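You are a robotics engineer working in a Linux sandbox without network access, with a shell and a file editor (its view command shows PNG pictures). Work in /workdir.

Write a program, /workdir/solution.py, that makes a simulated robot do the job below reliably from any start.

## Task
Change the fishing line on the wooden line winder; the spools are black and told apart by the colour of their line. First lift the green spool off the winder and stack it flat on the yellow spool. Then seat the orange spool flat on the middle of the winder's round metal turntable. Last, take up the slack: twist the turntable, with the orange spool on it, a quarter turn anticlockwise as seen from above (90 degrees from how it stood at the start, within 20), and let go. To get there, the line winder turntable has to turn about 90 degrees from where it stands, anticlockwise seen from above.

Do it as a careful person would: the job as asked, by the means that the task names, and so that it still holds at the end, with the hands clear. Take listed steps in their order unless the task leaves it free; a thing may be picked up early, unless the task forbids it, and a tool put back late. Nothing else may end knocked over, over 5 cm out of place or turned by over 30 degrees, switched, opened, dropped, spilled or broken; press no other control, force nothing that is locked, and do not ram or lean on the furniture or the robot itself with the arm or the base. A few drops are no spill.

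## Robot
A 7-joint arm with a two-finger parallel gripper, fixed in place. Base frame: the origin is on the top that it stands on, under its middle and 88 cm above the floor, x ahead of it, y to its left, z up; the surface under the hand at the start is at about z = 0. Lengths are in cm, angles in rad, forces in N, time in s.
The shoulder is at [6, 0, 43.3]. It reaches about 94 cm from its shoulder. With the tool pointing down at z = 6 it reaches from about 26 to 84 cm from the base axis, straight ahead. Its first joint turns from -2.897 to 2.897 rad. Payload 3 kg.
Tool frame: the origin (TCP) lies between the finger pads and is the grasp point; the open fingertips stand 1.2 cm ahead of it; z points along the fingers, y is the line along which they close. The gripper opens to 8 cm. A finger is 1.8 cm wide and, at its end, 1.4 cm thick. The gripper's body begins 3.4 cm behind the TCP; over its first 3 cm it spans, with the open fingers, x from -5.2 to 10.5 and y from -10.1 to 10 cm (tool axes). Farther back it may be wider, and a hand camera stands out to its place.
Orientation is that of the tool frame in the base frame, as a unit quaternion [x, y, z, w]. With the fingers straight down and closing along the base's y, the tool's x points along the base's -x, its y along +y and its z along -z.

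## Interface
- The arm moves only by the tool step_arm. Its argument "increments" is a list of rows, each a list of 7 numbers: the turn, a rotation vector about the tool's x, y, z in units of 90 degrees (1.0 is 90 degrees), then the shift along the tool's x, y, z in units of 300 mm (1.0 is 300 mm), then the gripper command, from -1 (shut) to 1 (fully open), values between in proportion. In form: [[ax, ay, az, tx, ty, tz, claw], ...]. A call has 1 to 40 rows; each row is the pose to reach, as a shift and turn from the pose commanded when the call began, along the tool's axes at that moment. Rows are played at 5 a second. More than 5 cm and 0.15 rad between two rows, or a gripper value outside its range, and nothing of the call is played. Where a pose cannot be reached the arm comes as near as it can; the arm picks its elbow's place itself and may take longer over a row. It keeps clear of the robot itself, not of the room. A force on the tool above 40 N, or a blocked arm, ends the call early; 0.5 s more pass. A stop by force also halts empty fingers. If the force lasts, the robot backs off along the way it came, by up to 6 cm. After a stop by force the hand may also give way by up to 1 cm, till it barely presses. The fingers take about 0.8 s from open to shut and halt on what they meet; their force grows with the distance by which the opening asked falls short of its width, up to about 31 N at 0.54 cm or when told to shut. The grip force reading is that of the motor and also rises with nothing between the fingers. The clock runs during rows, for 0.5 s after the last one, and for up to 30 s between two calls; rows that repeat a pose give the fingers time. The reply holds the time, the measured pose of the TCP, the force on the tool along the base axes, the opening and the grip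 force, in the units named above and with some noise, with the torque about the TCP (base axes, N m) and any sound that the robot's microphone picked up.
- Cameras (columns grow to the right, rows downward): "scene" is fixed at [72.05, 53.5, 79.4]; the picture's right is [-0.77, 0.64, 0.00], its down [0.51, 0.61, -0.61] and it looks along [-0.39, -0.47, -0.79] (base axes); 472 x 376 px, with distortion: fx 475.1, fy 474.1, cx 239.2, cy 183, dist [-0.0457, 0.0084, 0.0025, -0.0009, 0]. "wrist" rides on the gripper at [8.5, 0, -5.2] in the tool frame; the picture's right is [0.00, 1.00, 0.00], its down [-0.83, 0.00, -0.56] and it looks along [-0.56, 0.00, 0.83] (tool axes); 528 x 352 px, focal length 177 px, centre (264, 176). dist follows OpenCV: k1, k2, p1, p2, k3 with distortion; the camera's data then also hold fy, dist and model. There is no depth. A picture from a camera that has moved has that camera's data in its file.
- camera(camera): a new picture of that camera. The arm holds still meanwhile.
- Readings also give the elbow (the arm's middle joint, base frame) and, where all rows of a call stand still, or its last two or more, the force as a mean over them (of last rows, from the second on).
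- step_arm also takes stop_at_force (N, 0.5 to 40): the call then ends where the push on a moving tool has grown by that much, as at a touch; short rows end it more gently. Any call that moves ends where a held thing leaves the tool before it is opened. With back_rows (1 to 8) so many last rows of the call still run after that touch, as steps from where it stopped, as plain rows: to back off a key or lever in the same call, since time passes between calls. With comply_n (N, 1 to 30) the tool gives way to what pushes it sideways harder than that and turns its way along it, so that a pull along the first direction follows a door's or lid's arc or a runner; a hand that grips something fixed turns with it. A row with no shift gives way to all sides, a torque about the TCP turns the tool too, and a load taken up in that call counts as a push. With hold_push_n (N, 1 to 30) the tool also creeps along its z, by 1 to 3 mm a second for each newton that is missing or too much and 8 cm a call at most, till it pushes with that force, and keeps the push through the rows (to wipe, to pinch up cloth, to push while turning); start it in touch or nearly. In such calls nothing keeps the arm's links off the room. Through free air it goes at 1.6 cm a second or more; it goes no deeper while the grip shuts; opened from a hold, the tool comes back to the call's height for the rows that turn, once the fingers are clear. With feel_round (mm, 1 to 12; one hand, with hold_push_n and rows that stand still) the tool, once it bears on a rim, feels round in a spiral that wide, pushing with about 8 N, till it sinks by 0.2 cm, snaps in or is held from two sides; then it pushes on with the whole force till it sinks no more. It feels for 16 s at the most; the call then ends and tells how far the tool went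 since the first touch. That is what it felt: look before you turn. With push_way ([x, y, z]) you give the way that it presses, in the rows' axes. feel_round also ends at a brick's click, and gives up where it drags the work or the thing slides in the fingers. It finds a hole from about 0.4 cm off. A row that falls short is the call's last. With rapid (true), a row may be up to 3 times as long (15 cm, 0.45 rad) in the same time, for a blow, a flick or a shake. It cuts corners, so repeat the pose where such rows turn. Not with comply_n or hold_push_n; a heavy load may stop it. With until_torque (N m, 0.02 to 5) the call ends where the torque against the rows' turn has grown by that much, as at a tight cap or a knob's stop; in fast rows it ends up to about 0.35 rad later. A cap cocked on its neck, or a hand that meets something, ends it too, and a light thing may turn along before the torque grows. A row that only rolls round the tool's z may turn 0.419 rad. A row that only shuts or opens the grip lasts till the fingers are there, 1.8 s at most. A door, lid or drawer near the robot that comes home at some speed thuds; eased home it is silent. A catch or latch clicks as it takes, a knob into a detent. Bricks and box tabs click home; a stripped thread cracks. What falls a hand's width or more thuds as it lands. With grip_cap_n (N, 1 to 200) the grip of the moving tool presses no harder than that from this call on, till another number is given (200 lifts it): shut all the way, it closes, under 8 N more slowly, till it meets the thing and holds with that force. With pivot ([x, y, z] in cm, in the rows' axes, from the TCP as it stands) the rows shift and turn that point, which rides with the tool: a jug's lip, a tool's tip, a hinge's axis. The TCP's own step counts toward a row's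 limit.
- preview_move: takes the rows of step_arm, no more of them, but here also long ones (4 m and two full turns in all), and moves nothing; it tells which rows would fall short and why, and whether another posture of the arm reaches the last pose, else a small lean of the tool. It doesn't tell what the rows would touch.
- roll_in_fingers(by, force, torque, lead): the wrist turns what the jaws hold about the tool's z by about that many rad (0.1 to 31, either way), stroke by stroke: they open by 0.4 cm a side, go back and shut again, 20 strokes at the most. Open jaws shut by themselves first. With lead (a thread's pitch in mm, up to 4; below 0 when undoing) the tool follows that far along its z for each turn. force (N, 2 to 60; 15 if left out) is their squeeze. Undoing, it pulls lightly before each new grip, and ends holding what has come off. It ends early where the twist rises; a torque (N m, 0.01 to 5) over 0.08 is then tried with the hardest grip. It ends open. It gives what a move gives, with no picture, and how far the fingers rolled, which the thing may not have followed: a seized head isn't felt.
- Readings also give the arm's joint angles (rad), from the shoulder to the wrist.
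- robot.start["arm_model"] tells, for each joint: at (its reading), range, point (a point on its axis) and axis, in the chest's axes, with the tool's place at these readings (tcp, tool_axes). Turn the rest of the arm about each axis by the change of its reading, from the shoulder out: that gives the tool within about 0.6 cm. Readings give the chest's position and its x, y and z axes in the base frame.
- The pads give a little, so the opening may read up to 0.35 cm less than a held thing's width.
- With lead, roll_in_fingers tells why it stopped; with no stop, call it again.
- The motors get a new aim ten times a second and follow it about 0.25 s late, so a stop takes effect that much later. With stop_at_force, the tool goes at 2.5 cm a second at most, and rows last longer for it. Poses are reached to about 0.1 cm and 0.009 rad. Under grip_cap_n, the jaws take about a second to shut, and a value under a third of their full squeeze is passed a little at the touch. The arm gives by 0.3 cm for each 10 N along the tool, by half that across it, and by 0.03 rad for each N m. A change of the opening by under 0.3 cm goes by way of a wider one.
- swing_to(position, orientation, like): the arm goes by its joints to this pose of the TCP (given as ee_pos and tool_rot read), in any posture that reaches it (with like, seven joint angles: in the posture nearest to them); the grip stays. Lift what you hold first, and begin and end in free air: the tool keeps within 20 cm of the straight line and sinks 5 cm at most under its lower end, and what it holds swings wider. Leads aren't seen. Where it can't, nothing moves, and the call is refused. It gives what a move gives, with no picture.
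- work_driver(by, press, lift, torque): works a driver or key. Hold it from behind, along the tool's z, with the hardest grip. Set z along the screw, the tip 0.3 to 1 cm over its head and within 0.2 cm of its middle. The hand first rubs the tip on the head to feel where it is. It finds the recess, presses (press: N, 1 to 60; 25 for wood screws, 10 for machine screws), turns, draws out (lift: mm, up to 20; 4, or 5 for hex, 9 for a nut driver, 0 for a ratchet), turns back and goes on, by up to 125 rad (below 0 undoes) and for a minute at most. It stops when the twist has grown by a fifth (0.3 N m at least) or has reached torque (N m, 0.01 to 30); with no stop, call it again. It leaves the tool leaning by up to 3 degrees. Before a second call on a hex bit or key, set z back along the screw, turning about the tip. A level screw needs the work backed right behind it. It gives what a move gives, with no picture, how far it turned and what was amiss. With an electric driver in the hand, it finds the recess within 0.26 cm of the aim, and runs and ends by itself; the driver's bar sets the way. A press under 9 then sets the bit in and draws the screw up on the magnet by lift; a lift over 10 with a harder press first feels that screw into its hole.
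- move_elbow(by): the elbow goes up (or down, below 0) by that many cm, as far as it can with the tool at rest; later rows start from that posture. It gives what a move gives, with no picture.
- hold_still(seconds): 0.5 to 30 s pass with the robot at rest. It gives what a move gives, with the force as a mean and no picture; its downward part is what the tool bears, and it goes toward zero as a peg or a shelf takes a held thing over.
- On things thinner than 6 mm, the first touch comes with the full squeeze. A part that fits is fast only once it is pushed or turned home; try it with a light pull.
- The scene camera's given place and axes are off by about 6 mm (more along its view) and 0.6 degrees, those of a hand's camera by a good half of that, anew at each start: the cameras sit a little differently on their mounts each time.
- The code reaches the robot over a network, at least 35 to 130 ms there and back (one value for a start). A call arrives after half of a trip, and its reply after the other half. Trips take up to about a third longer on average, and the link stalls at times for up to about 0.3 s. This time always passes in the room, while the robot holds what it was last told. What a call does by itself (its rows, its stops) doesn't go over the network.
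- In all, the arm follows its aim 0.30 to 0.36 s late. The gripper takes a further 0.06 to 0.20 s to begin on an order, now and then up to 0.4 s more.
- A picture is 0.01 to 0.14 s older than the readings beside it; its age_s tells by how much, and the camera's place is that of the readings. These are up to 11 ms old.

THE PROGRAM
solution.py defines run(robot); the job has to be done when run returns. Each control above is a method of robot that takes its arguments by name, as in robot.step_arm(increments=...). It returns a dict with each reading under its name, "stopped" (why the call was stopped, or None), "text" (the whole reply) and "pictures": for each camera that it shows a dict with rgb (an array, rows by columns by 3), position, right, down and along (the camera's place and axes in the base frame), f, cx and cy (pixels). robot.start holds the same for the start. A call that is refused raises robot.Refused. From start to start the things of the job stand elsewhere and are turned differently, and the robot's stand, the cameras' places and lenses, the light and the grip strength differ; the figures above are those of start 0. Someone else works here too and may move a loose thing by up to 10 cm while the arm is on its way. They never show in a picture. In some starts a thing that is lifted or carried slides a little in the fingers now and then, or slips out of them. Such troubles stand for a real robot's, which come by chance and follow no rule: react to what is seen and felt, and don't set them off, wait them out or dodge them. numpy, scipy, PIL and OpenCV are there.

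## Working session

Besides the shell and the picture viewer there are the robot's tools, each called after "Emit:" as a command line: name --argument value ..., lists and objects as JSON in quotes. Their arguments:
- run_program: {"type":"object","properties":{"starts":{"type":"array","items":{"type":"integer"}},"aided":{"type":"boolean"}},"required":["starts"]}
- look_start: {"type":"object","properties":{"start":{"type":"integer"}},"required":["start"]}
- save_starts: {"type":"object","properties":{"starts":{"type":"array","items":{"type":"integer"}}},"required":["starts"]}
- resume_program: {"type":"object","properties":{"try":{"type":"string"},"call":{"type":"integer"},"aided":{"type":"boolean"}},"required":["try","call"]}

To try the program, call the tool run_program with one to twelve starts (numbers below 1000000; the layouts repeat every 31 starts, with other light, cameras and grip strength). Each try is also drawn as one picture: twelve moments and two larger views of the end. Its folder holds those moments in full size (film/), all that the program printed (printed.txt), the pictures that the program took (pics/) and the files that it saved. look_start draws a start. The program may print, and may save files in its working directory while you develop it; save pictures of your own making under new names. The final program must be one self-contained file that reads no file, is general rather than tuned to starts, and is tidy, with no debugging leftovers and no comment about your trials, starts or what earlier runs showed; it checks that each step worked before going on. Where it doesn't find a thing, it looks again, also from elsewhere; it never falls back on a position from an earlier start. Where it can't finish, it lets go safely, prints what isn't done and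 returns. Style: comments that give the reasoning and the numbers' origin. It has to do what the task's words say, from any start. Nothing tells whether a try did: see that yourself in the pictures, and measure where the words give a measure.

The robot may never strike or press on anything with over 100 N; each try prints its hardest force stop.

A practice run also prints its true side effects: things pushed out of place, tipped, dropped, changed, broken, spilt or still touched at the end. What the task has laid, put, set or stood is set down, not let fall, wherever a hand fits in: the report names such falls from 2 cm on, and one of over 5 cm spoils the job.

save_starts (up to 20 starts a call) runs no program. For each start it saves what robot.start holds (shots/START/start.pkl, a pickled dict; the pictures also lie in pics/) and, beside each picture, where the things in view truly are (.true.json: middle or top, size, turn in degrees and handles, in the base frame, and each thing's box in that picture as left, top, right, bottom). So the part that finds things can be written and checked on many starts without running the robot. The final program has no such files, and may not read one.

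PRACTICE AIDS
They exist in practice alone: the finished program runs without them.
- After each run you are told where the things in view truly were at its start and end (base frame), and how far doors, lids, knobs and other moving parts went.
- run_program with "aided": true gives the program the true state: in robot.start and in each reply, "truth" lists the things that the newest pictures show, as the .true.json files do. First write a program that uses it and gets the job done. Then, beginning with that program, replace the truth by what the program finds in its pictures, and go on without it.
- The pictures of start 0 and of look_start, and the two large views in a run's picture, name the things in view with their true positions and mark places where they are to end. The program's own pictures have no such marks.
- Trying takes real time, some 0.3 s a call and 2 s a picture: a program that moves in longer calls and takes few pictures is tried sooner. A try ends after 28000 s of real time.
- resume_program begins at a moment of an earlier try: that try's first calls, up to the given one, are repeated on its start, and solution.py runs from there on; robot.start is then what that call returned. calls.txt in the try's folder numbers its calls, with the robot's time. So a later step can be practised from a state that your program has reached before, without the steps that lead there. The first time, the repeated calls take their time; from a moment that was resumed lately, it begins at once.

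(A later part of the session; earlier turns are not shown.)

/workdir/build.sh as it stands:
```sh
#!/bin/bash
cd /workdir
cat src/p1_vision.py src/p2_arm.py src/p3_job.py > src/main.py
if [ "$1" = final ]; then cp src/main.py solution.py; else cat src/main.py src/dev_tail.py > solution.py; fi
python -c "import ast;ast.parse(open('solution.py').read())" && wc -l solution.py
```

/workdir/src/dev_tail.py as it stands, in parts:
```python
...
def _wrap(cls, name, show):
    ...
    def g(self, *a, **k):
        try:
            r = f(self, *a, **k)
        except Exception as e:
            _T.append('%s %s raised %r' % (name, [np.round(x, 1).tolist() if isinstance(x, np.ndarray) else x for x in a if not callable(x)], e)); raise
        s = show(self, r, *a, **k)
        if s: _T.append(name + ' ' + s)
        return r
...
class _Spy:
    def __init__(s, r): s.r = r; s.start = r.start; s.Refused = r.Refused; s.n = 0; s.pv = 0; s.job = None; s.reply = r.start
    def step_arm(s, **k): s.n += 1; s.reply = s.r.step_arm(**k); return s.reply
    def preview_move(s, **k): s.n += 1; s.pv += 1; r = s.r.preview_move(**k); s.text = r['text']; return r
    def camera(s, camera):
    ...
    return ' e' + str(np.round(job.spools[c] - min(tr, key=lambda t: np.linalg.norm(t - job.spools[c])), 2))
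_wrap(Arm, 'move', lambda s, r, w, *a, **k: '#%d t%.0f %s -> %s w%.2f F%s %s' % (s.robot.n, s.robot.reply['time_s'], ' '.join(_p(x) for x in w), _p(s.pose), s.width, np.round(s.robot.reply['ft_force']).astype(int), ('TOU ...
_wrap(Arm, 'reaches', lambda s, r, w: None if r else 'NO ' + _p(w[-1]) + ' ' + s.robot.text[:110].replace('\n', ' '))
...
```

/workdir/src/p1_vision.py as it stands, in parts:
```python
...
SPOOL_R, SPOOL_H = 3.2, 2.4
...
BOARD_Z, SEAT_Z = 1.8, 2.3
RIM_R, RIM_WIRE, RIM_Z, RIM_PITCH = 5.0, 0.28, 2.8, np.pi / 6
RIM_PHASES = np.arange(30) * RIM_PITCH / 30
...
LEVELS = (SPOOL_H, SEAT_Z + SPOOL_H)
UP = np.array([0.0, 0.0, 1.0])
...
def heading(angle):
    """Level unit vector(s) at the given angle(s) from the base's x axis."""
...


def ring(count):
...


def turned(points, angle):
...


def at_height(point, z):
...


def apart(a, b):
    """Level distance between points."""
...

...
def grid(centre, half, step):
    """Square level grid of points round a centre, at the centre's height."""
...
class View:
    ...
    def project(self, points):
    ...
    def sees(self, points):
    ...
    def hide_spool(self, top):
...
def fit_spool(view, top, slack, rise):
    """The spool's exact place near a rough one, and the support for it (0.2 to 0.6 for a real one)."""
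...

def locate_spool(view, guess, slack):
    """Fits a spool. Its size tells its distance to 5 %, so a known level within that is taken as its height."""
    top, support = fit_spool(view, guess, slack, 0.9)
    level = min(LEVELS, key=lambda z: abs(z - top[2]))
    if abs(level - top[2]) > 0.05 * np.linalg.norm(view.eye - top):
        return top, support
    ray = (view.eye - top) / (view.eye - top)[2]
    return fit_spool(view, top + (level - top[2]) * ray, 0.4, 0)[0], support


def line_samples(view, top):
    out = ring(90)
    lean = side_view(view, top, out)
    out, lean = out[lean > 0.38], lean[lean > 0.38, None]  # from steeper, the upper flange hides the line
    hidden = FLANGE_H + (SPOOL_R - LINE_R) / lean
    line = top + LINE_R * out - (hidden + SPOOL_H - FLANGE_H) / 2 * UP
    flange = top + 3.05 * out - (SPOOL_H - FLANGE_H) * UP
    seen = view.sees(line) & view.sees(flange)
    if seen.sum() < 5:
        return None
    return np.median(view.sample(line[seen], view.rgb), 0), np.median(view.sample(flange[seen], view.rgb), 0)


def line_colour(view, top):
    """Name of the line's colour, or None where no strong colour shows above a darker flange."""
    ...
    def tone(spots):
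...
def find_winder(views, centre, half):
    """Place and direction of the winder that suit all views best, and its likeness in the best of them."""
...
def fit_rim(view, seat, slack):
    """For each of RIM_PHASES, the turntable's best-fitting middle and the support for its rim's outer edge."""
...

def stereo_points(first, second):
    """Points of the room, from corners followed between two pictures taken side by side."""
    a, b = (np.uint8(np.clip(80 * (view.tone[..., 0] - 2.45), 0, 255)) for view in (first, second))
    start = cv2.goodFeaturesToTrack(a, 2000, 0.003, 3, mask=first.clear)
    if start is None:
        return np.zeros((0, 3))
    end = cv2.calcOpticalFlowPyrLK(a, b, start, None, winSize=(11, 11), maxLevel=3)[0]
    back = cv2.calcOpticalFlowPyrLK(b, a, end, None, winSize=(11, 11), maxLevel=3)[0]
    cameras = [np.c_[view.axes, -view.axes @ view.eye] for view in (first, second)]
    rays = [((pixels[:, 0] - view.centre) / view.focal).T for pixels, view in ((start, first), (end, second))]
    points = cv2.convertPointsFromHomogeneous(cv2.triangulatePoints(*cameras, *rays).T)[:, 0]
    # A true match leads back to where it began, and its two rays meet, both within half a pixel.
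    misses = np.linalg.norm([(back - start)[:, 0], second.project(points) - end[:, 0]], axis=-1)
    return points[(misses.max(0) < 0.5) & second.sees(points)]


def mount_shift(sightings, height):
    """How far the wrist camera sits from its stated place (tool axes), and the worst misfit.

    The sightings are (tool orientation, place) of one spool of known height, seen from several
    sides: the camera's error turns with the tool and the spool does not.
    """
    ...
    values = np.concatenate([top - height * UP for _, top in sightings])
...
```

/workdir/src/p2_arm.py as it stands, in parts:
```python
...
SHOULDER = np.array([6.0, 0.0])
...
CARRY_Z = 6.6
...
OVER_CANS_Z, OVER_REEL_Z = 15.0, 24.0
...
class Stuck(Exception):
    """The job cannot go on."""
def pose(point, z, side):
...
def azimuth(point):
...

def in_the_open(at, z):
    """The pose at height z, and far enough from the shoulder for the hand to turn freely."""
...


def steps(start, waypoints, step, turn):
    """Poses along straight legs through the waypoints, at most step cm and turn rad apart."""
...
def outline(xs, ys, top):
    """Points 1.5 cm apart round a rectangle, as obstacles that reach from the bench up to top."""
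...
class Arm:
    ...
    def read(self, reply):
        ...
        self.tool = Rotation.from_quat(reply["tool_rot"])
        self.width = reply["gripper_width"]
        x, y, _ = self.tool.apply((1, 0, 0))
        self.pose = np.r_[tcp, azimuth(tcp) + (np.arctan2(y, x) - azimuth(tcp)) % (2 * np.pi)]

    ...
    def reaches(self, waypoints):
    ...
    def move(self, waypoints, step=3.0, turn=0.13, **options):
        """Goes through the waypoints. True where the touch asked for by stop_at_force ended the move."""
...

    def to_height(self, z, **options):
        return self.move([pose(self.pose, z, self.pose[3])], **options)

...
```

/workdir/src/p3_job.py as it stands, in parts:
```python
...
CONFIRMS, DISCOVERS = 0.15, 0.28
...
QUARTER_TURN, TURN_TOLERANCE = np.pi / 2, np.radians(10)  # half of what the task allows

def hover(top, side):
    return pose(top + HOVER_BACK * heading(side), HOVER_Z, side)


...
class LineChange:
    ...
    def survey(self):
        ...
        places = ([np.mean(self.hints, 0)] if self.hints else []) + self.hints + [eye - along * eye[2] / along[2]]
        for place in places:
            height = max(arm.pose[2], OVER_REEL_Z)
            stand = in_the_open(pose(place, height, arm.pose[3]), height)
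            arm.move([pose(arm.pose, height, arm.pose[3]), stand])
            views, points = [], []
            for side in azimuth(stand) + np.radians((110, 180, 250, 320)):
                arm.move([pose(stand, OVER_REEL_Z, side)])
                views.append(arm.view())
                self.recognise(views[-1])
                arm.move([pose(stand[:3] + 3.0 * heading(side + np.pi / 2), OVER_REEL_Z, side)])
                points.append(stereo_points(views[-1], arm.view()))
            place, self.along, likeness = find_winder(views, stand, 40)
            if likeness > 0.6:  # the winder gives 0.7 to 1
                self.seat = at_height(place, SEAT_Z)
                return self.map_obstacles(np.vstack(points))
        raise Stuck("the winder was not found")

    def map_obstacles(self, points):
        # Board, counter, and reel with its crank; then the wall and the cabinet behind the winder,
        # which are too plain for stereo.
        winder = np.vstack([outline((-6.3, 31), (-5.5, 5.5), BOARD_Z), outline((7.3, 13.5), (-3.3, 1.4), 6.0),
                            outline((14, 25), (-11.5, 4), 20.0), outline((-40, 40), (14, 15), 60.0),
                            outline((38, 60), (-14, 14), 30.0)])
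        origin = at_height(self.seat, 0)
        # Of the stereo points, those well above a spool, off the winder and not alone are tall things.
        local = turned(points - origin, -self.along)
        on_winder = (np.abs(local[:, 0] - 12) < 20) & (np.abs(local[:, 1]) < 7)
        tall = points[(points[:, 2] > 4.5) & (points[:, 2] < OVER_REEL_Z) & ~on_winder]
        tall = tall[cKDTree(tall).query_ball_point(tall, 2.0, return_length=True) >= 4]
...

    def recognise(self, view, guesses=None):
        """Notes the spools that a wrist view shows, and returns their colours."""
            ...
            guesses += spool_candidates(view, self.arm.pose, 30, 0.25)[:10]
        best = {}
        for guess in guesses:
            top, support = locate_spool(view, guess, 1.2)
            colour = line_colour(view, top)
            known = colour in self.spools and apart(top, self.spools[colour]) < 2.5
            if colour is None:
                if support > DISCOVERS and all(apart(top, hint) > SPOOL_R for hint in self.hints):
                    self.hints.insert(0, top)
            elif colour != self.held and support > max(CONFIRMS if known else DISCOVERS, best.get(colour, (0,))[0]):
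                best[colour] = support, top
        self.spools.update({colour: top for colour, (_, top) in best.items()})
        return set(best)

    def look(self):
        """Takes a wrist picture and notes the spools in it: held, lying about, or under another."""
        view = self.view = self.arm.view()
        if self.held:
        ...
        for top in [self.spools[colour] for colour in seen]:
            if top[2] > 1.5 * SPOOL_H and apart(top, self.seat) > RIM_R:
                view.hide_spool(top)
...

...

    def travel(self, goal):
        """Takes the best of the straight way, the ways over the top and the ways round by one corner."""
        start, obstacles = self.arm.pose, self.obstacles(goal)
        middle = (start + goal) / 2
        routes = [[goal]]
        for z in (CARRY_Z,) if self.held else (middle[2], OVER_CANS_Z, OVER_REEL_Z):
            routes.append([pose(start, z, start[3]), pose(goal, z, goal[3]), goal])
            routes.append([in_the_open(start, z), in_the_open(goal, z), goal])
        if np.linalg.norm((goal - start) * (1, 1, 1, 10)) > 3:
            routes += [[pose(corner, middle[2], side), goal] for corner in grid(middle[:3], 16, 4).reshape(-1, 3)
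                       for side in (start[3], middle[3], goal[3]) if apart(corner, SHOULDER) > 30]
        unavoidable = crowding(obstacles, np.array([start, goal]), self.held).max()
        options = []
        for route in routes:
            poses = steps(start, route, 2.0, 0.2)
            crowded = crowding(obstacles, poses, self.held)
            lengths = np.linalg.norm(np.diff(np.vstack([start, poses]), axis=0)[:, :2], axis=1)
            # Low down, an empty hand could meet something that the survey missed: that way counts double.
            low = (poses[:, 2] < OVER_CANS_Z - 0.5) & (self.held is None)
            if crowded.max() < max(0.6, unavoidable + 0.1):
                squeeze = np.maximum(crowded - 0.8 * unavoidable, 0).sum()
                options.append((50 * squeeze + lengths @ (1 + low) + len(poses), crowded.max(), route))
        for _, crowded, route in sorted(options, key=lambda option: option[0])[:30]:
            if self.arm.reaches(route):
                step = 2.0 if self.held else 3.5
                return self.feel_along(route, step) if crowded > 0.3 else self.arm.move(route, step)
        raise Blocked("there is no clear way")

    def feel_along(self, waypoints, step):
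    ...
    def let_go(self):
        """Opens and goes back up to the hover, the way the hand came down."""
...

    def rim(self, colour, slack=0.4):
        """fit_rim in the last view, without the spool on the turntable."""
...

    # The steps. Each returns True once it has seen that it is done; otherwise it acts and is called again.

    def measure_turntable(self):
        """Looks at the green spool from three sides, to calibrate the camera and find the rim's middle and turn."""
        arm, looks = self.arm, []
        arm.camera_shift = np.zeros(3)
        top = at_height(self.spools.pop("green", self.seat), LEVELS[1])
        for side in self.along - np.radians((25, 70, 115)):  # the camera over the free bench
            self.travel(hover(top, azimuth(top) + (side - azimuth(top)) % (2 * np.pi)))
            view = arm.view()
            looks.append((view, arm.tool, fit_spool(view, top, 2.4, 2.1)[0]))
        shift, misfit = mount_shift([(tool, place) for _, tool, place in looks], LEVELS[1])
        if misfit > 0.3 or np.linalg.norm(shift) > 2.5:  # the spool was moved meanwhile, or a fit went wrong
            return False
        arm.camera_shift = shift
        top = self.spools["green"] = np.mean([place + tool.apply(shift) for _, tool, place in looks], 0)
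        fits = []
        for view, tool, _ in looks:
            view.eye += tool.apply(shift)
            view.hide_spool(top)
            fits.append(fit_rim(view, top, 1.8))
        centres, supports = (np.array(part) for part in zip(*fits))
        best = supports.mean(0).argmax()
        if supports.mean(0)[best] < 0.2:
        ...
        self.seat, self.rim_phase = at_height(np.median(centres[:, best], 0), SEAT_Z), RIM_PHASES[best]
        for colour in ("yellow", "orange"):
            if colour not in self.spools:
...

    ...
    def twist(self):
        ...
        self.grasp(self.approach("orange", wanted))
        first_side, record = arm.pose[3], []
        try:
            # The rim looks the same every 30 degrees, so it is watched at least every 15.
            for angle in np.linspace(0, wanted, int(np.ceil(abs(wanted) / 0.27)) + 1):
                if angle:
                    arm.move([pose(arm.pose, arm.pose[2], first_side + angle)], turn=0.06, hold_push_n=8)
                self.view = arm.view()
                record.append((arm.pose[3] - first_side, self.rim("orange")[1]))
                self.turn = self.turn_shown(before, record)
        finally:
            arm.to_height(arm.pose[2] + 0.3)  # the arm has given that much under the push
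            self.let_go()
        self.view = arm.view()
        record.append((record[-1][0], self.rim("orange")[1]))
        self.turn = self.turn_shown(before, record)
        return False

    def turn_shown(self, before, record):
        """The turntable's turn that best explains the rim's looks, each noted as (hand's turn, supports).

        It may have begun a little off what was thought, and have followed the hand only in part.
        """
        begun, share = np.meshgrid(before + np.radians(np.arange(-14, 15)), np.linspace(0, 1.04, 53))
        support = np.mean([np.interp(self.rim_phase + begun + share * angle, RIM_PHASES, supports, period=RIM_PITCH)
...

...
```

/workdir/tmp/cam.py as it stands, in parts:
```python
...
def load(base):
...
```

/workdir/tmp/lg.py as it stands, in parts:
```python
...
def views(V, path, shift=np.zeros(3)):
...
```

Emit:
resume_program --try "010_start28" --call 33 --aided true

```text
start 28: the program ran to its end; ended at 68 s after 6 calls; force stops 0; side effects: line spool is still touched; picture: runs/011_start28/film.png
truly, at the start (base frame, cm): line spool middle [60.8, 9.9, 3.5], turned 135.0 degrees; line spool middle [22.4, 13.9, 1.2], turned -116.0 degrees; line spool middle [46.2, 26.9, 1.2], turned -164.0 degrees; line winder's spool seat top [60.8, 9.9, 2.3], turned -135.0 degrees; line winder turntable middle [60.8, 9.9, 2.1], turned to -0.0 degrees (shut 0.0, open 360.0); line winder crank middle [43.9, -0.1, 14.0], turned to -0.0 degrees (shut 0.0, open 360.0); snorkel middle [61.5, -2.7, 60.8], turned -135.0 degrees; lure drawer middle [20.3, -30.2, 23.4], slid to 0.0 (shut 0.0, open 17.0); spool drawer middle [20.3, -30.2, 14.2], slid to 0.0 (shut 0.0, open 17.0)
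truly, at the end (base frame, cm): line spool middle [22.4, 14.1, 5.8], turned -55.0 degrees; line spool middle [22.4, 13.9, 1.2], turned -116.0 degrees; line spool middle [46.2, 26.9, 1.2], turned -164.0 degrees; line winder's spool seat top [60.8, 9.9, 2.3], turned -135.0 degrees; line winder turntable middle [60.8, 9.9, 2.1], turned to -0.1 degrees (shut 0.0, open 360.0); line winder crank middle [43.9, -0.1, 14.0], turned to -0.0 degrees (shut 0.0, open 360.0); sinker drawer middle [20.3, -30.2, 5.0], slid to 0.0 (shut 0.0, open 17.0); spool drawer middle [20.3, -30.2, 14.2], slid to 0.0 (shut 0.0, open 17.0)
truly, parts that move: line winder turntable turns from 0 (shut) to 360 (open) degrees: -0 at the start, -0.1 to -0 on the way, -0.1 at the end; line winder crank turns from 0 (shut) to 360 (open) degrees: -0 at the start, -0 to -0 on the way, -0 at the end; lure drawer slides from 0 (shut) to 170 (open) mm: 0 at the start, 0 to 0 on the way, 0 at the end; spool drawer slides from 0 (shut) to 170 (open) mm: 0 at the start, 0 to 0 on the way, 0 at the end; sinker drawer slides from 0 (shut) to 170 (open) mm: 0 at the start, 0 to 0 on the way, 0 at the end
[60.65, 9.86, 6.57] [0.632, 0.799, -0.384, 2.056, 0.712, 0.422, -0.309] [30.45, 13.81, 59.94]
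every row is in reach
time_s: 59.4
ee_pos: [60.43, 10.33, 6.65]
tool_rot: [-0.001, 1.0, 0.002, -0.001]
ft_force: [0.5, -0.2, -0.2]
torque: [0.02, -0.04, -0.01]
gripper_width: 6.16
gripper_force: 43.1
joint angles: [-0.232, 0.784, 0.351, 2.07, -0.663, 0.398, 0.644]
elbow: [33.95, -3.62, 60.18]
joints allow a turn about the tool's z of: [2.618, -4.538]
the forearm leant on something, up to 24 N
chest position: [-0.01, -0.0, 43.29]
chest axes: [[1.0, -0.0001, 0.0], [0.0001, 1.0, -0.0002], [0.0, 0.0002, 1.0]]
stops so far: 1
stopped in row 2: the arm was blocked (forearm on something outside); the commanded pose is now the measured one
None 61.6 [53.45, 19.73, 6.69] [0.0, 0.714, 0.298, 2.206, -0.702, 0.311, 0.902] [32.45, 2.6, 61.97]
None 64.9 [38.84, 16.96, 6.52] [-0.079, 0.602, 0.295, 2.532, -1.365, 0.169, 0.113] [30.53, 0.32, 64.84]
None 68.1 [22.61, 14.1, 6.64] [0.061, 0.548, 0.278, 2.745, -2.346, 0.199, -0.318] [28.98, 3.83, 66.02]
```

```bash
cd /workdir; ls runs/011_start28/pics; python - <<'E'
import cv2,glob,pickle,numpy as np
f=sorted(glob.glob('runs/011_start28/pics/*scene.png'))
ims=[cv2.resize(cv2.imread(x),None,fx=2,fy=2,interpolation=cv2.INTER_CUBIC) for x in f[-2:]]
cv2.imwrite('tmp/m.png',np.hstack([np.uint8(255*(i/255)**0.6) for i in ims]))
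d=pickle.load(open('shots/28/start.pkl','rb')); print(d['arm_model'])
E
```

```text
045_scene.json
045_scene.png
{'at': [0.31887, -0.07365, -0.38258, 2.64033, -0.05079, 0.57037, -0.0199], 'range': [[-2.86234, 2.86234], [-1.72788, 1.72788], [-2.86234, 2.86234], [0.10472, 3.03687], [-2.86234, 2.86234], [-0.57596, 3.12414], [-3.64774, 2.07694]], 'point': [[6.0, 0.0, 0.0], [6.0, 0.0, 0.0], [3.79, -0.73, 31.52], [12.0, -1.26, 32.08], [39.66, -2.23, 4.21], [39.66, -2.23, 4.21], [48.45, -2.4, -6.49]], 'axis': [[0.0, 0.0, 1.0], [-0.3136, 0.9496, 0.0], [-0.0699, -0.0231, 0.9973], [0.0626, 0.9977, 0.0275], [0.5398, -0.0107, -0.8418], [0.0199, 0.9998, 0.0001], [0.0, 0.0001, -1.0]], 'slides': [False, False, False, False, False, False, False], 'tcp': [48.45, -2.4, -16.49], 'tool_axes': [[-1.0, -0.0001, 0.0], [-0.0001, 1.0, 0.0001], [0.0, 0.0001, -1.0]]}
```

View /workdir/tmp/m.png

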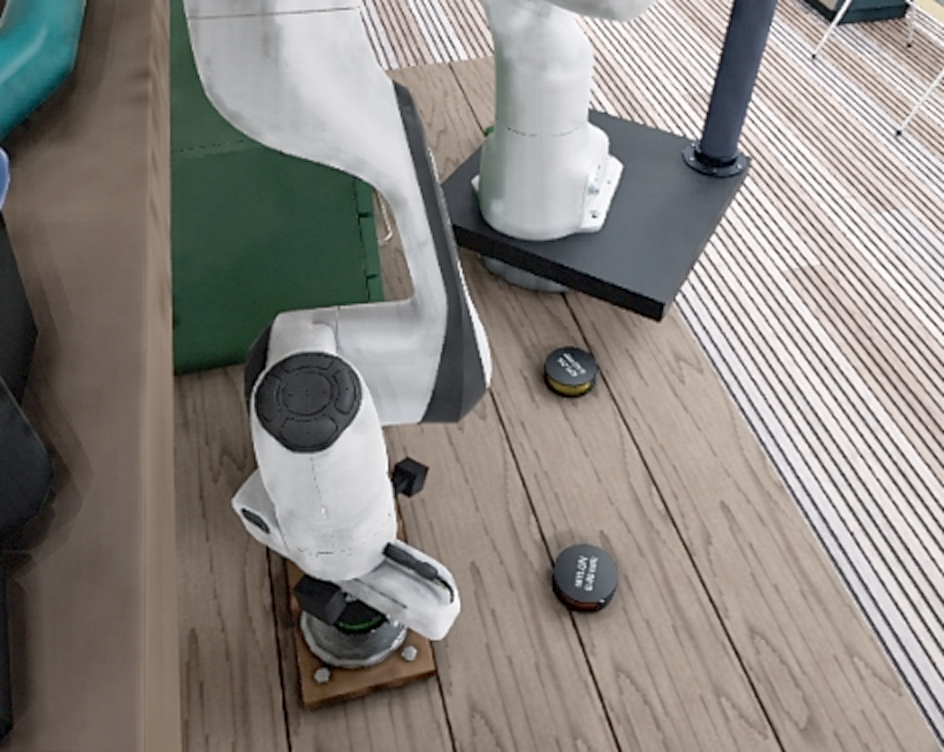

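```bash
cd /workdir; cat > tmp/t3.py <<'E'
import sys; sys.path[:0]=['src','tmp']
import p1_vision as V, lg, numpy as np, pickle, glob
from scipy.spatial.transform import Rotation
np.set_printoptions(precision=2,suppress=True,linewidth=200)
def rep(v,l,R,name):
    T=[t for t in l['truth'] if 'seat' in t['name']]
    if not T: return
    T=T[0]; seat=np.array(T['top'])
    for t in l['truth']:
        if t['name']=='line spool': v.hide_spool(np.array(t['centre'])+[0,0,1.2])
    c,s=V.fit_rim(v,seat,0.8); k=s.argmax()
    print(name,'cam',R.inv().apply(v.eye-seat).round(0),'err(tool)',R.inv().apply(c[k]-seat)[:2],'ph',round((np.degrees(V.RIM_PHASES[k])-T['yaw']+15)%30-15),'%.2f %.2f'%(s[k],np.ptp(s)))
for s in (1,14,25,35):
    p=f'runs/008_start{s}/log.pkl'; S=[]
    for l,v in lg.views(V,p):
        if l['tag']=='cal': S.append((l['R'],V.fit_spool(v,min(l['sp'],key=lambda q:V.apart(q,l['p'])),1.0,1.8)[0]))
    sh=V.mount_shift(S,4.7)[0]
    for l,v in lg.views(V,p,sh):
        if l['tag'] in('end','cal'): rep(v,l,l['R'],f"{s} {l['tag']}")
E
python tmp/t3.py
```

```text
1 cal cam [  9.  -0. -15.] err(tool) [ 0.26 -0.07] ph 0 0.44 0.08
1 cal cam [  9.   0. -11.] err(tool) [ 0.34 -0.01] ph -3 0.44 0.06
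1 cal cam [  9.   0. -15.] err(tool) [ 0.01 -0.28] ph 0 0.41 0.07
1 cal cam [  9.   0. -18.] err(tool) [ 0.24 -0.01] ph 0 0.42 0.06
1 end cam [  9.   0. -15.] err(tool) [0.22 0.1 ] ph -1 0.39 0.06
1 end cam [  2.   0. -15.] err(tool) [ 0.01 -0.16] ph -1 0.43 0.11
14 cal cam [  9.   0. -16.] err(tool) [0.11 0.02] ph 0 0.45 0.09
14 cal cam [  9.  -0. -12.] err(tool) [ 0.18 -0.05] ph -2 0.43 0.08
14 cal cam [  9.  -0. -16.] err(tool) [ 0.1  -0.05] ph -1 0.44 0.07
14 cal cam [  9.  -0. -19.] err(tool) [ 0.11 -0.03] ph 0 0.43 0.07
25 cal cam [  9.  -0. -15.] err(tool) [0.31 0.07] ph 0 0.40 0.04
25 cal cam [  9.   0. -11.] err(tool) [0.23 0.11] ph 2 0.38 0.03
25 cal cam [  9.  -0. -15.] err(tool) [ 0.06 -0.29] ph -1 0.43 0.10
25 cal cam [  9.   0. -18.] err(tool) [ 0.35 -0.09] ph 0 0.39 0.04
35 cal cam [  8.  -1. -15.] err(tool) [ 0.18 -0.05] ph 1 0.52 0.10
35 cal cam [  9.  -1. -11.] err(tool) [ 0.22 -0.05] ph -2 0.49 0.10
35 cal cam [ 10.  -0. -15.] err(tool) [ 0.13 -0.03] ph 0 0.41 0.09
35 cal cam [  9.  -1. -18.] err(tool) [ 0.14 -0.02] ph -1 0.48 0.06
```

```bash
cd /workdir; python - <<'E'
def sub(s,a,b,new):
    i=s.index(a); j=s.index(b,i); return s[:i]+new+s[j:]
s=open('src/p1_vision.py').read()
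s=sub(s,'def locate_spool','def line_samples','''def locate_spool(view, guess):
    """A spool's place near a guess, the support for it, and whether its height was really measured.

    Only the size of a near and unhidden top tells the height; other spools are taken to lie flat
    at the level of the guess.
    """
    measured = np.linalg.norm(view.eye - guess) < 18 and view.sees(guess + 2.65 * ring(16)).mean() > 0.8
    top, support = fit_spool(view, guess, 1.2, 0.9) if measured else (guess, None)
    level = min(LEVELS, key=lambda z: abs(z - top[2]))
    if measured and abs(level - top[2]) > 0.5:  # it leans on something
        return top, support, True
    ray = (view.eye - top) / (view.eye - top)[2]
    return *fit_spool(view, top + (level - top[2]) * ray, 0.4 if measured else 1.4, 0), measured


''')
s=sub(s,'def stereo_points','def mount_shift','''def stereo_points(views):
    """Points of the room, from corners followed through three pictures taken a little apart."""
    first, *others = (np.uint8(np.clip(80 * (view.tone[..., 0] - 2.45), 0, 255)) for view in views)
    corners = cv2.goodFeaturesToTrack(first, 2000, 0.003, 3, mask=views[0].clear)
    if corners is None:
        return np.zeros((0, 3))
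    tracks = [corners] + [cv2.calcOpticalFlowPyrLK(first, other, corners, None, winSize=(11, 11))[0] for other in others]
    matrix, vector = 1e-9 * np.eye(3), 0
    for view, track in zip(views, tracks):  # least squares for the point nearest to the three rays
        rays = np.c_[(track[:, 0] - view.centre) / view.focal, np.ones(len(track))] @ view.axes
        across = np.eye(3) - rays[:, :, None] * rays[:, None] / (rays ** 2).sum(1)[:, None, None]
        matrix, vector = matrix + across, vector + across @ view.eye
    points = np.linalg.solve(matrix, vector[..., None])[..., 0]
    # The rays of a true match meet within half a pixel; two alone may also do so by chance.
    return points[np.all([(np.linalg.norm(view.project(points) - track[:, 0], axis=1) < 0.5) & view.sees(points)
                          for view, track in zip(views, tracks)], 0)]


''')
open('src/p1_vision.py','w').write(s)

s=open('src/p2_arm.py').read()
s=s.replace('''        self.width = reply["gripper_width"]
''','''        self.width, self.elbow = reply["gripper_width"], np.array(reply["elbow"])
''')
s=s.replace('''    def to_height(''','''    def swing_to(self, point):
        """Goes by the joints to an upright posture with the camera on the robot's side of the hand."""
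        turn = azimuth(point)
        tool = Rotation.from_rotvec(turn * UP) * Rotation.from_quat((0, 1, 0, 0))
        self.read(self.robot.swing_to(position=list(point), orientation=list(tool.as_quat()),
                                      like=[turn, 0, 0, 2.4, 0, 0.7, 0]))

    def lean(self):
        """How far the elbow stands to the left of the line from the shoulder to the hand."""
        return (self.elbow[:2] - SHOULDER) @ heading(azimuth(self.pose) + np.pi / 2)[:2]

    def raise_elbow(self):
        self.read(self.robot.move_elbow(by=15))

    def to_height(''')
s=s.replace('''def in_the_open''','''def unwound(side, point):
    """The same side, within one turn from the direction shoulder to point, as the last joint counts it."""
    return azimuth(point) + (side - azimuth(point)) % (2 * np.pi)


def in_the_open''').replace("np.r_[tcp, azimuth(tcp) + (np.arctan2(y, x) - azimuth(tcp)) % (2 * np.pi)]","np.r_[tcp, unwound(np.arctan2(y, x), tcp)]")
open('src/p2_arm.py','w').write(s)

s=open('src/p3_job.py').read()
s=sub(s,'        for place in places:\n            height','    def map_obstacles','''        for place in places:
            height = max(arm.pose[2], OVER_REEL_Z)
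            stand = in_the_open(pose(place, height, arm.pose[3]), height)
            route = [pose(arm.pose, height, arm.pose[3]), stand]
            if arm.reaches(route):
                arm.move(route)
            else:  # from a twisted posture; a swing may sink by 5 cm
                arm.move(route[:1])
                arm.swing_to(at_height(stand, OVER_REEL_Z + 6))
            triples = [self.stereo_views(stand, azimuth(stand) + side) for side in np.radians((320, 250, 180, 110))]
            place, self.along, likeness = find_winder([views[0] for views in triples], stand, 40)
            if likeness > 0.6:  # the winder gives 0.7 to 1
                self.seat = at_height(place, SEAT_Z)
                self.map_obstacles(np.vstack([stereo_points(views) for views in triples]))
                for views in triples:
                    self.recognise(views[0])
                return
        raise Stuck("the winder was not found")

    def stereo_views(self, stand, side):
        """Three views 3 cm apart: enough to tell a can's distance to about 1 cm."""
        views = []
        for shift in (np.zeros(3), 3 * heading(side + np.pi / 2), 3 * heading(side + np.pi / 6)):
            self.arm.move([pose(stand[:3] + shift, OVER_REEL_Z, side)])
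            views.append(self.arm.view())
        return views

''')
s=sub(s,'        best = {}\n','        self.spools.update','''        best = {}
        for guess in guesses:
            top, support, measured = locate_spool(view, guess)
            colour = line_colour(view, top)
            bases = [self.seat] + [place for other, place in self.spools.items()
                                   if other not in (colour, self.held) and not raised(place)]
            if raised(top) and not measured and apart(top, bases).min() > 2.5:  # it would float in the air
                continue
            known = colour in self.spools and apart(top, self.spools[colour]) < 2.5
            if colour is None:
                if support > DISCOVERS and all(apart(top, hint) > SPOOL_R for hint in self.hints):
                    self.hints.insert(0, top)
            elif colour != self.held and support > max(CONFIRMS if known else DISCOVERS, best.get(colour, (0,))[0]):
                best[colour] = support, top
''')
s=s.replace("if top[2] > 1.5 * SPOOL_H and apart","if raised(top) and apart")
s=s.replace('''def hover(top''','''def raised(top):
    return top[2] > np.mean(LEVELS)


def hover(top''')
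s=sub(s,'    def travel(','        unavoidable =','''    def travel(self, goal):
        """Moves to a pose; to or from the turntable, by way of a stop in front of it.

        For a long move the arm swings its elbow ahead of time, which at the turntable could bring
        the forearm against the shelf on the wall.
        """
        arm = self.arm
        leaving, entering = (apart(end, self.seat) < 7 for end in (arm.pose, goal))
        if leaving != entering:
            front = self.seat + turned((-1, -14, 0), self.along)
            wall_side = np.sign(np.cos(azimuth(self.seat) - self.along))  # +1 where it is on the arm's left
            self.go(pose(front, CARRY_Z if self.held else OVER_CANS_Z, (goal if entering else arm.pose)[3]))
            if entering and arm.lean() * wall_side > 4:
                arm.raise_elbow()
        self.go(goal)

    def go(self, goal):
        """Takes the best of the straight way, the ways over the top and the ways round by one corner."""
        start, obstacles = self.arm.pose, self.obstacles(goal)
        middle = (start + goal) / 2
        routes = [[goal]]
        for z in (middle[2], OVER_CANS_Z, OVER_REEL_Z):
            routes.append([pose(start, z, start[3]), pose(goal, z, goal[3]), goal])
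            routes.append([in_the_open(start, z), in_the_open(goal, z), goal])
        if np.linalg.norm((goal - start) * (1, 1, 1, 10)) > 3:
            routes += [[pose(corner, middle[2], side), goal] for corner in grid(middle[:3], 16, 4).reshape(-1, 3)
                       for side in (start[3], middle[3], goal[3]) if apart(corner, SHOULDER) > 30]
''')
s=sub(s,'            # Low down, an empty','        for _, crowded, route in','''            # Low down, an empty hand could meet something that the survey missed, so that way counts
            # double; high up, a spool that slips falls far, so that way is the last resort.
            risk = 30 * (poses[:, 2] > CARRY_Z + 1) if self.held else poses[:, 2] < OVER_CANS_Z - 0.5
            squeeze = np.maximum(crowded - 0.8 * unavoidable, 0).sum()
            if crowded.max() < max(0.6, unavoidable + 0.1):
                options.append((50 * squeeze + lengths @ (1 + risk) + len(poses), crowded.max(), route))
''')
s=sub(s,'    def rim(self','    # The steps.','''    def rim(self, colour, near, slack):
        """fit_rim in a new view, with the spool of that colour on the turntable."""
        view = self.arm.view()
        view.hide_spool(self.spools[colour])
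        return fit_rim(view, near, slack)

''')
s=s.replace("view = self.view = self.arm.view()","view = self.arm.view()")
s=sub(s,'    def measure_turntable','        for colour in ("yellow"','''    def measure_turntable(self):
        """Calibrates the camera on the green spool, then finds the rim's middle and how it is turned."""
        arm, sightings = self.arm, []
        arm.camera_shift = np.zeros(3)
        top = at_height(self.spools.pop("green", self.seat), LEVELS[1])
        for side in self.along - np.radians((115, 70, 25)):  # the camera over the free bench
            self.travel(hover(top, unwound(side, top)))
            sightings.append((arm.tool, fit_spool(arm.view(), top, 2.4, 2.1)[0]))
        shift, misfit = mount_shift(sightings, LEVELS[1])
        if misfit > 0.3 or np.linalg.norm(shift) > 2.5:  # the spool was moved meanwhile, or a fit went wrong
            return False
        arm.camera_shift = shift
        top = self.spools["green"] = np.mean([place + tool.apply(shift) for tool, place in sightings], 0)
        # From nearly straight above, the dish's wall doesn't show under the rim and shift its outline.
        side = unwound(self.along - np.pi / 2, top)
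        self.go(pose(top - 4.5 * heading(side), 13.0, side))
        centres, supports = self.rim("green", top, 1.8)
        if supports.max() < 0.2:  # the rim gives 0.35 to 0.55
            return False
        self.seat, self.rim_phase = at_height(centres[supports.argmax()], SEAT_Z), RIM_PHASES[supports.argmax()]
''')
s=sub(s,'        first_side, record','    def turn_shown','''        first_side, record = arm.pose[3], []
        try:
            while True:
                angle = arm.pose[3] - first_side
                record.append((angle, self.rim("orange", self.seat, 0.4)[1]))
                self.turn = self.turn_shown(before, record)
                # The rim looks the same every 30 degrees, so it is watched at least every 15.
                stroke = np.clip(QUARTER_TURN - self.turn, -RIM_PITCH / 2, RIM_PITCH / 2)
                if abs(stroke) < 0.07 or abs(angle + stroke) > abs(wanted) + 0.2 or len(record) > 8:
                    break
                arm.move([arm.pose + (0, 0, 0, stroke)], turn=0.06, hold_push_n=8)
        finally:
            arm.to_height(arm.pose[2] + 0.3)  # the arm has given that much under the push
            self.let_go()
        record.append((angle, self.rim("orange", self.seat, 0.4)[1]))
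        self.turn = self.turn_shown(before, record)
        return False

''')
s=s.replace("np.linspace(0, 1.04, 53)","np.linspace(0, 1.2, 61)").replace("and have followed the hand only in part.","and have lagged behind the hand or,\n        where the spool sits off its middle, run ahead.")
open('src/p3_job.py','w').write(s)

s=open('src/dev_tail.py').read()
s=s.replace("""    def step_arm(s, **k): s.n += 1; s.reply = s.r.step_arm(**k); return s.reply
""","""    def _do(s, name, k):
        s.n += 1; s.reply = getattr(s.r, name)(**k)
        for line in s.reply['text'].split('\\n'):
            if 'lean' in line or 'thud' in line or 'sound' in line: print('#%d' % s.n, line); _T.append('NOTE ' + line)
        return s.reply
    def step_arm(s, **k): return s._do('step_arm', k)
    def swing_to(s, **k): _T.append('swing'); return s._do('swing_to', k)
    def move_elbow(s, **k): e = s.reply['elbow']; r = s._do('move_elbow', k); _T.append('elbow %s -> %s' % (e, r['elbow'])); return r
""")
s=s.replace("w%.2f F%s %s' % (","w%.2f F%s L%.0f j5 %.1f j7 %.1f %s' % (").replace(".astype(int), ('TOUCH",".astype(int), s.lean(), s.robot.reply['joint angles'][4], s.robot.reply['joint angles'][6], ('TOUCH")
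s=s.replace("[np.round(x, 1).tolist() if isinstance(x, np.ndarray) else x for x in a if not callable(x)]","[np.round(x, 1).tolist() if isinstance(x, (np.ndarray, list)) else x for x in a if not callable(x)]")
open('src/dev_tail.py','w').write(s)
E
./build.sh
```

```text
992 solution.py
```

Emit:
run_program --starts '[14,17,21,28,35,11]' --aided true

```text
start 14: the program ran to its end; ended at 359 s after 264 calls; force stops 0; side effects: none; picture: runs/012_start14/film.png
truly, at the start (base frame, cm): line spool middle [50.0, -36.0, 3.5], turned 90.0 degrees; line spool middle [25.2, -5.0, 1.2], turned 74.0 degrees; line spool middle [51.8, -16.7, 1.2], turned 129.0 degrees; line winder's spool seat top [50.0, -36.0, 2.3], turned 180.0 degrees; line winder turntable middle [50.0, -36.0, 2.1], turned to -0.0 degrees (shut 0.0, open 360.0); lure drawer middle [-7.0, -35.7, 23.4], slid to 0.0 (shut 0.0, open 17.0); line winder crank middle [31.0, -31.1, 14.0], turned to -0.0 degrees (shut 0.0, open 360.0); spool drawer middle [-7.0, -35.7, 14.2], slid to 0.0 (shut 0.0, open 17.0); sinker drawer middle [-7.0, -35.7, 5.0], slid to 0.0 (shut 0.0, open 17.0)
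truly, at the end (base frame, cm): line spool middle [25.1, -5.1, 3.6], turned -170.0 degrees; line spool middle [25.2, -5.0, 1.2], turned 74.0 degrees; line spool middle [49.9, -36.1, 3.5], turned -137.0 degrees; line winder's spool seat top [50.0, -36.0, 2.3], turned -90.0 degrees; line winder turntable middle [50.0, -36.0, 2.1], turned to 90.1 degrees (shut 0.0, open 360.0); empty can middle [75.0, -18.4, 5.8], turned -120.0 degrees; empty can middle [75.0, -31.4, 5.8], turned 140.0 degrees
truly, parts that move: line winder turntable turns from 0 (shut) to 360 (open) degrees: -0 at the start, -0.3 to 90.1 on the way, 90.1 at the end; lure drawer slides from 0 (shut) to 170 (open) mm: 0 at the start, 0 to 0 on the way, 0 at the end; line winder crank turns from 0 (shut) to 360 (open) degrees: -0 at the start, -0 to -0 on the way, -0 at the end; spool drawer slides from 0 (shut) to 170 (open) mm: 0 at the start, 0 to 0 on the way, 0 at the end; sinker drawer slides from 0 (shut) to 170 (open) mm: 0 at the start, 0 to 0 on the way, 0 at the end
Trying again: the arm fell short of its aim.
Done; the turntable has turned 90 degrees.
calls 264 previews 109 pics 55 sim 359 real 791 slips 4 searches 4

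start 17: the program crashed; ended at 2 s after 3 calls; force stops 0; side effects: none; picture: runs/012_start17/film.png
truly, at the start (base frame, cm): line spool middle [31.0, 50.0, 3.5], turned 180.0 degrees; line spool middle [-0.8, 31.3, 1.2], turned -82.0 degrees; line spool middle [1.3, 52.0, 1.2], turned -67.0 degrees; line winder's spool seat top [31.0, 50.0, 2.3], turned -90.0 degrees; line winder turntable middle [31.0, 50.0, 2.1], turned to -0.0 degrees (shut 0.0, open 360.0)
truly, at the end (base frame, cm): line spool middle [31.0, 50.0, 3.5], turned 180.0 degrees; line spool middle [-0.8, 31.3, 1.2], turned -82.0 degrees; line spool middle [1.3, 52.0, 1.2], turned -67.0 degrees; line winder's spool seat top [31.0, 50.0, 2.3], turned -90.0 degrees; line winder turntable middle [31.0, 50.0, 2.1], turned to -0.0 degrees (shut 0.0, open 360.0)
truly, parts that move: line winder turntable turns from 0 (shut) to 360 (open) degrees: -0 at the start, -0 to -0 on the way, -0 at the end
Stopped: it found no way there; nothing moved. Not done: find the winder's turntable; stack the green spool on the yellow one; seat the orange spool on the turntable; turn the turntable a quarter turn; check the orange spool after the turn; check that the stack still stands.
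calls 3 previews 1 pics 0 sim 2 real 13 slips 0 searches 0
Traceback (most recent call last):
  File "solution.py", line 988, in run
    _run(spy)
    ~~~~^^^^^
  File "solution.py", line 931, in run
    job.leave()
    ~~~~~~~~~^^
  File "solution.py", line 911, in leave
    self.travel(in_the_open(self.arm.pose, max(self.arm.pose[2], OVER_REEL_Z)))
    ~~~~~~~~~~~^^^^^^^^^^^^^^^^^^^^^^^^^^^^^^^^^^^^^^^^^^^^^^^^^^^^^^^^^^^^^^^^
  File "solution.py", line 702, in travel
    leaving, entering = (apart(end, self.seat) < 7 for end in (arm.pose, goal))
    ^^^^^^^^^^^^^^^^^
  File "solution.py", line 702, in <genexpr>
    leaving, entering = (apart(end, self.seat) < 7 for end in (arm.pose, goal))
                         ~~~~~^^^^^^^^^^^^^^^^
  File "solution.py", line 54, in apart
    return np.linalg.norm(np.asarray(a)[..., :2] - np.asarray(b)[..., :2], axis=-1)
                                                   ~~~~~~~~~~~~~^^^^^^^^^
IndexError: too many indices for array: array is 0-dimensional, but 1 were indexed

start 21: the program ran to its end; ended at 153 s after 134 calls; force stops 0; side effects: none; picture: runs/012_start21/film.png
truly, at the start (base frame, cm): line spool middle [64.3, 13.4, 3.5], turned 135.0 degrees; line spool middle [40.5, 18.7, 1.2], turned -34.0 degrees; line spool middle [60.0, 24.8, 1.2], turned 135.0 degrees; line winder's spool seat top [64.3, 13.4, 2.3], turned -135.0 degrees; line winder turntable middle [64.3, 13.4, 2.1], turned to -0.0 degrees (shut 0.0, open 360.0); line winder crank middle [47.4, 3.5, 14.0], turned to -0.0 degrees (shut 0.0, open 360.0); empty can middle [80.5, 32.6, 5.8], turned -75.0 degrees
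truly, at the end (base frame, cm): line spool middle [40.5, 18.9, 3.6], turned 91.0 degrees; line spool middle [40.5, 18.7, 1.2], turned -34.0 degrees; line spool middle [64.4, 13.4, 3.5], turned -47.0 degrees; line winder's spool seat top [64.3, 13.4, 2.3], turned -47.0 degrees; line winder turntable middle [64.3, 13.4, 2.1], turned to 87.9 degrees (shut 0.0, open 360.0); line winder crank middle [47.4, 3.5, 14.0], turned to -0.0 degrees (shut 0.0, open 360.0)
truly, parts that move: line winder turntable turns from 0 (shut) to 360 (open) degrees: -0 at the start, -0 to 88.1 on the way, 87.9 at the end; line winder crank turns from 0 (shut) to 360 (open) degrees: -0 at the start, -0 to -0 on the way, -0 at the end
Done; the turntable has turned 90 degrees.
calls 134 previews 36 pics 38 sim 153 real 364 slips 0 searches 1

start 28: the program ran to its end; ended at 160 s after 129 calls; force stops 0; side effects: none; picture: runs/012_start28/film.png
truly, at the start (base frame, cm): line spool middle [60.8, 9.9, 3.5], turned 135.0 degrees; line spool middle [22.4, 13.9, 1.2], turned -116.0 degrees; line spool middle [46.2, 26.9, 1.2], turned -164.0 degrees; line winder's spool seat top [60.8, 9.9, 2.3], turned -135.0 degrees; line winder turntable middle [60.8, 9.9, 2.1], turned to -0.0 degrees (shut 0.0, open 360.0); line winder crank middle [43.9, -0.1, 14.0], turned to -0.0 degrees (shut 0.0, open 360.0); snorkel middle [61.5, -2.7, 60.8], turned -135.0 degrees; lure drawer middle [20.3, -30.2, 23.4], slid to 0.0 (shut 0.0, open 17.0); spool drawer middle [20.3, -30.2, 14.2], slid to 0.0 (shut 0.0, open 17.0)
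truly, at the end (base frame, cm): line spool middle [22.6, 14.0, 3.6], turned -45.0 degrees; line spool middle [22.4, 13.9, 1.2], turned -116.0 degrees; line spool middle [60.6, 9.7, 3.5], turned 156.0 degrees; line winder's spool seat top [60.8, 9.9, 2.3], turned -45.0 degrees; line winder turntable middle [60.8, 9.9, 2.1], turned to 89.7 degrees (shut 0.0, open 360.0); line winder crank middle [43.9, -0.1, 14.0], turned to -0.0 degrees (shut 0.0, open 360.0)
truly, parts that move: line winder turntable turns from 0 (shut) to 360 (open) degrees: -0 at the start, -0 to 91.2 on the way, 89.7 at the end; line winder crank turns from 0 (shut) to 360 (open) degrees: -0 at the start, -0 to -0 on the way, -0 at the end; lure drawer slides from 0 (shut) to 170 (open) mm: 0 at the start, 0 to 0 on the way, 0 at the end; spool drawer slides from 0 (shut) to 170 (open) mm: 0 at the start, 0 to 0 on the way, 0 at the end; sinker drawer slides from 0 (shut) to 170 (open) mm: 0 at the start, 0 to 0 on the way, 0 at the end
Done; the turntable has turned 90 degrees.
calls 129 previews 36 pics 35 sim 160 real 378 slips 0 searches 0

start 35: the program ran to its end; ended at 132 s after 104 calls; force stops 0; side effects: none; picture: runs/012_start35/film.png
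truly, at the start (base frame, cm): line spool middle [52.9, 9.0, 3.5], turned 136.0 degrees; line spool middle [22.0, 16.3, 1.2], turned -92.0 degrees; line spool middle [45.8, 33.0, 1.2], turned 53.0 degrees; line winder's spool seat top [53.7, 9.9, 2.3], turned -135.0 degrees; line winder turntable middle [53.7, 9.9, 2.1], turned to -0.0 degrees (shut 0.0, open 360.0); line winder crank middle [36.8, -0.1, 14.0], turned to -0.0 degrees (shut 0.0, open 360.0); lure drawer middle [13.2, -30.2, 23.4], slid to 0.0 (shut 0.0, open 17.0); spool drawer middle [13.2, -30.2, 14.2], slid to 0.0 (shut 0.0, open 17.0)
truly, at the end (base frame, cm): line spool middle [52.9, 9.0, 3.5], turned 136.0 degrees; line spool middle [22.0, 16.3, 1.2], turned -92.0 degrees; line spool middle [45.8, 33.0, 1.2], turned 53.0 degrees; line winder's spool seat top [53.7, 9.9, 2.3], turned -135.0 degrees; line winder turntable middle [53.7, 9.9, 2.1], turned to -0.0 degrees (shut 0.0, open 360.0); line winder crank middle [36.8, -0.1, 14.0], turned to -0.0 degrees (shut 0.0, open 360.0); empty can middle [74.3, 24.7, 5.8], turned -175.0 degrees; empty can middle [65.1, 33.9, 5.8], turned -75.0 degrees; empty can middle [81.4, 31.7, 5.8], turned 135.0 degrees; empty can middle [72.2, 40.9, 5.8], turned -125.0 degrees
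truly, parts that move: line winder turntable turns from 0 (shut) to 360 (open) degrees: -0 at the start, -0 to -0 on the way, -0 at the end; line winder crank turns from 0 (shut) to 360 (open) degrees: -0 at the start, -0 to -0 on the way, -0 at the end; lure drawer slides from 0 (shut) to 170 (open) mm: 0 at the start, 0 to 0 on the way, 0 at the end; spool drawer slides from 0 (shut) to 170 (open) mm: 0 at the start, 0 to 0 on the way, 0 at the end
#33 the forearm leant on something, up to 39 N
Trying again: stopped in row 6: the arm was blocked (forearm on something outside); the commanded pose is now the measured one.
#35 the forearm leant on something, up to 10 N
#41 the forearm leant on something, up to 40 N
Trying again: stopped in row 5: the arm was blocked (forearm on something outside); the commanded pose is now the measured one.
#43 the forearm leant on something, up to 22 N
#49 the forearm leant on something, up to 40 N
Trying again: stopped in row 4: the arm was blocked (forearm on something outside); the commanded pose is now the measured one.
#51 the forearm leant on something, up to 26 N
Trying again: stopped in row 2: the arm was blocked; the commanded pose is now the measured one.
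#53 the forearm leant on something, up to 8 N
#59 the forearm leant on something, up to 38 N
Trying again: stopped in row 5: the arm was blocked (forearm on something outside); the commanded pose is now the measured one.
#67 the forearm leant on something, up to 37 N
Trying again: stopped in row 7: the arm was blocked (forearm on something outside); the commanded pose is now the measured one.
#75 the forearm leant on something, up to 44 N
Trying again: stopped in row 8: the arm was blocked (forearm on something outside); the commanded pose is now the measured one.
#83 the forearm leant on something, up to 40 N
Trying again: stopped in row 8: the arm was blocked (forearm on something outside); the commanded pose is now the measured one.
#91 the forearm leant on something, up to 29 N
#94 the forearm leant on something, up to 43 N
Trying again: stopped in row 3: the arm was blocked (forearm on something outside); the commanded pose is now the measured one.
#102 the forearm leant on something, up to 36 N
Trying again: stopped in row 9: the arm was blocked (forearm on something outside); the commanded pose is now the measured one.
Stopped: it did not work in ten tries. Not done: find the winder's turntable; stack the green spool on the yellow one; seat the orange spool on the turntable; turn the turntable a quarter turn; check the orange spool after the turn; check that the stack still stands.
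calls 104 previews 31 pics 30 sim 132 real 220 slips 0 searches 0

start 11: the program ran to its end; ended at 146 s after 139 calls; force stops 0; side effects: none; picture: runs/012_start11/film.png
truly, at the start (base frame, cm): line spool middle [60.7, 8.7, 3.5], turned 123.0 degrees; line spool middle [29.2, 10.0, 1.2], turned 106.0 degrees; line spool middle [49.2, 26.9, 1.2], turned -112.0 degrees; line winder's spool seat top [60.8, 9.9, 2.3], turned -135.0 degrees; line winder turntable middle [60.8, 9.9, 2.1], turned to 0.0 degrees (shut 0.0, open 360.0); lure drawer middle [20.3, -30.2, 23.4], slid to 0.0 (shut 0.0, open 17.0); line winder crank middle [43.9, -0.1, 14.0], turned to -0.0 degrees (shut 0.0, open 360.0); spool drawer middle [20.3, -30.2, 14.2], slid to 0.0 (shut 0.0, open 17.0); sinker drawer middle [20.3, -30.2, 5.0], slid to 0.0 (shut 0.0, open 17.0)
truly, at the end (base frame, cm): line spool middle [29.2, 10.3, 3.6], turned 107.0 degrees; line spool middle [29.2, 10.0, 1.2], turned 106.0 degrees; line spool middle [60.6, 10.3, 3.5], turned 39.0 degrees; line winder's spool seat top [60.8, 9.9, 2.3], turned -45.0 degrees; line winder turntable middle [60.8, 9.9, 2.1], turned to 90.5 degrees (shut 0.0, open 360.0); line winder crank middle [43.9, -0.1, 14.0], turned to -0.0 degrees (shut 0.0, open 360.0); empty can middle [73.0, 33.1, 5.8], turned -75.0 degrees
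truly, parts that move: line winder turntable turns from 0 (shut) to 360 (open) degrees: 0 at the start, -0.3 to 90.7 on the way, 90.5 at the end; lure drawer slides from 0 (shut) to 170 (open) mm: 0 at the start, 0 to 0 on the way, 0 at the end; line winder crank turns from 0 (shut) to 360 (open) degrees: -0 at the start, -0 to -0 on the way, -0 at the end; spool drawer slides from 0 (shut) to 170 (open) mm: 0 at the start, 0 to 0 on the way, 0 at the end; sinker drawer slides from 0 (shut) to 170 (open) mm: 0 at the start, 0 to 0 on the way, 0 at the end
Done; the turntable has turned 90 degrees.
calls 139 previews 40 pics 38 sim 146 real 284 slips 0 searches 0
```

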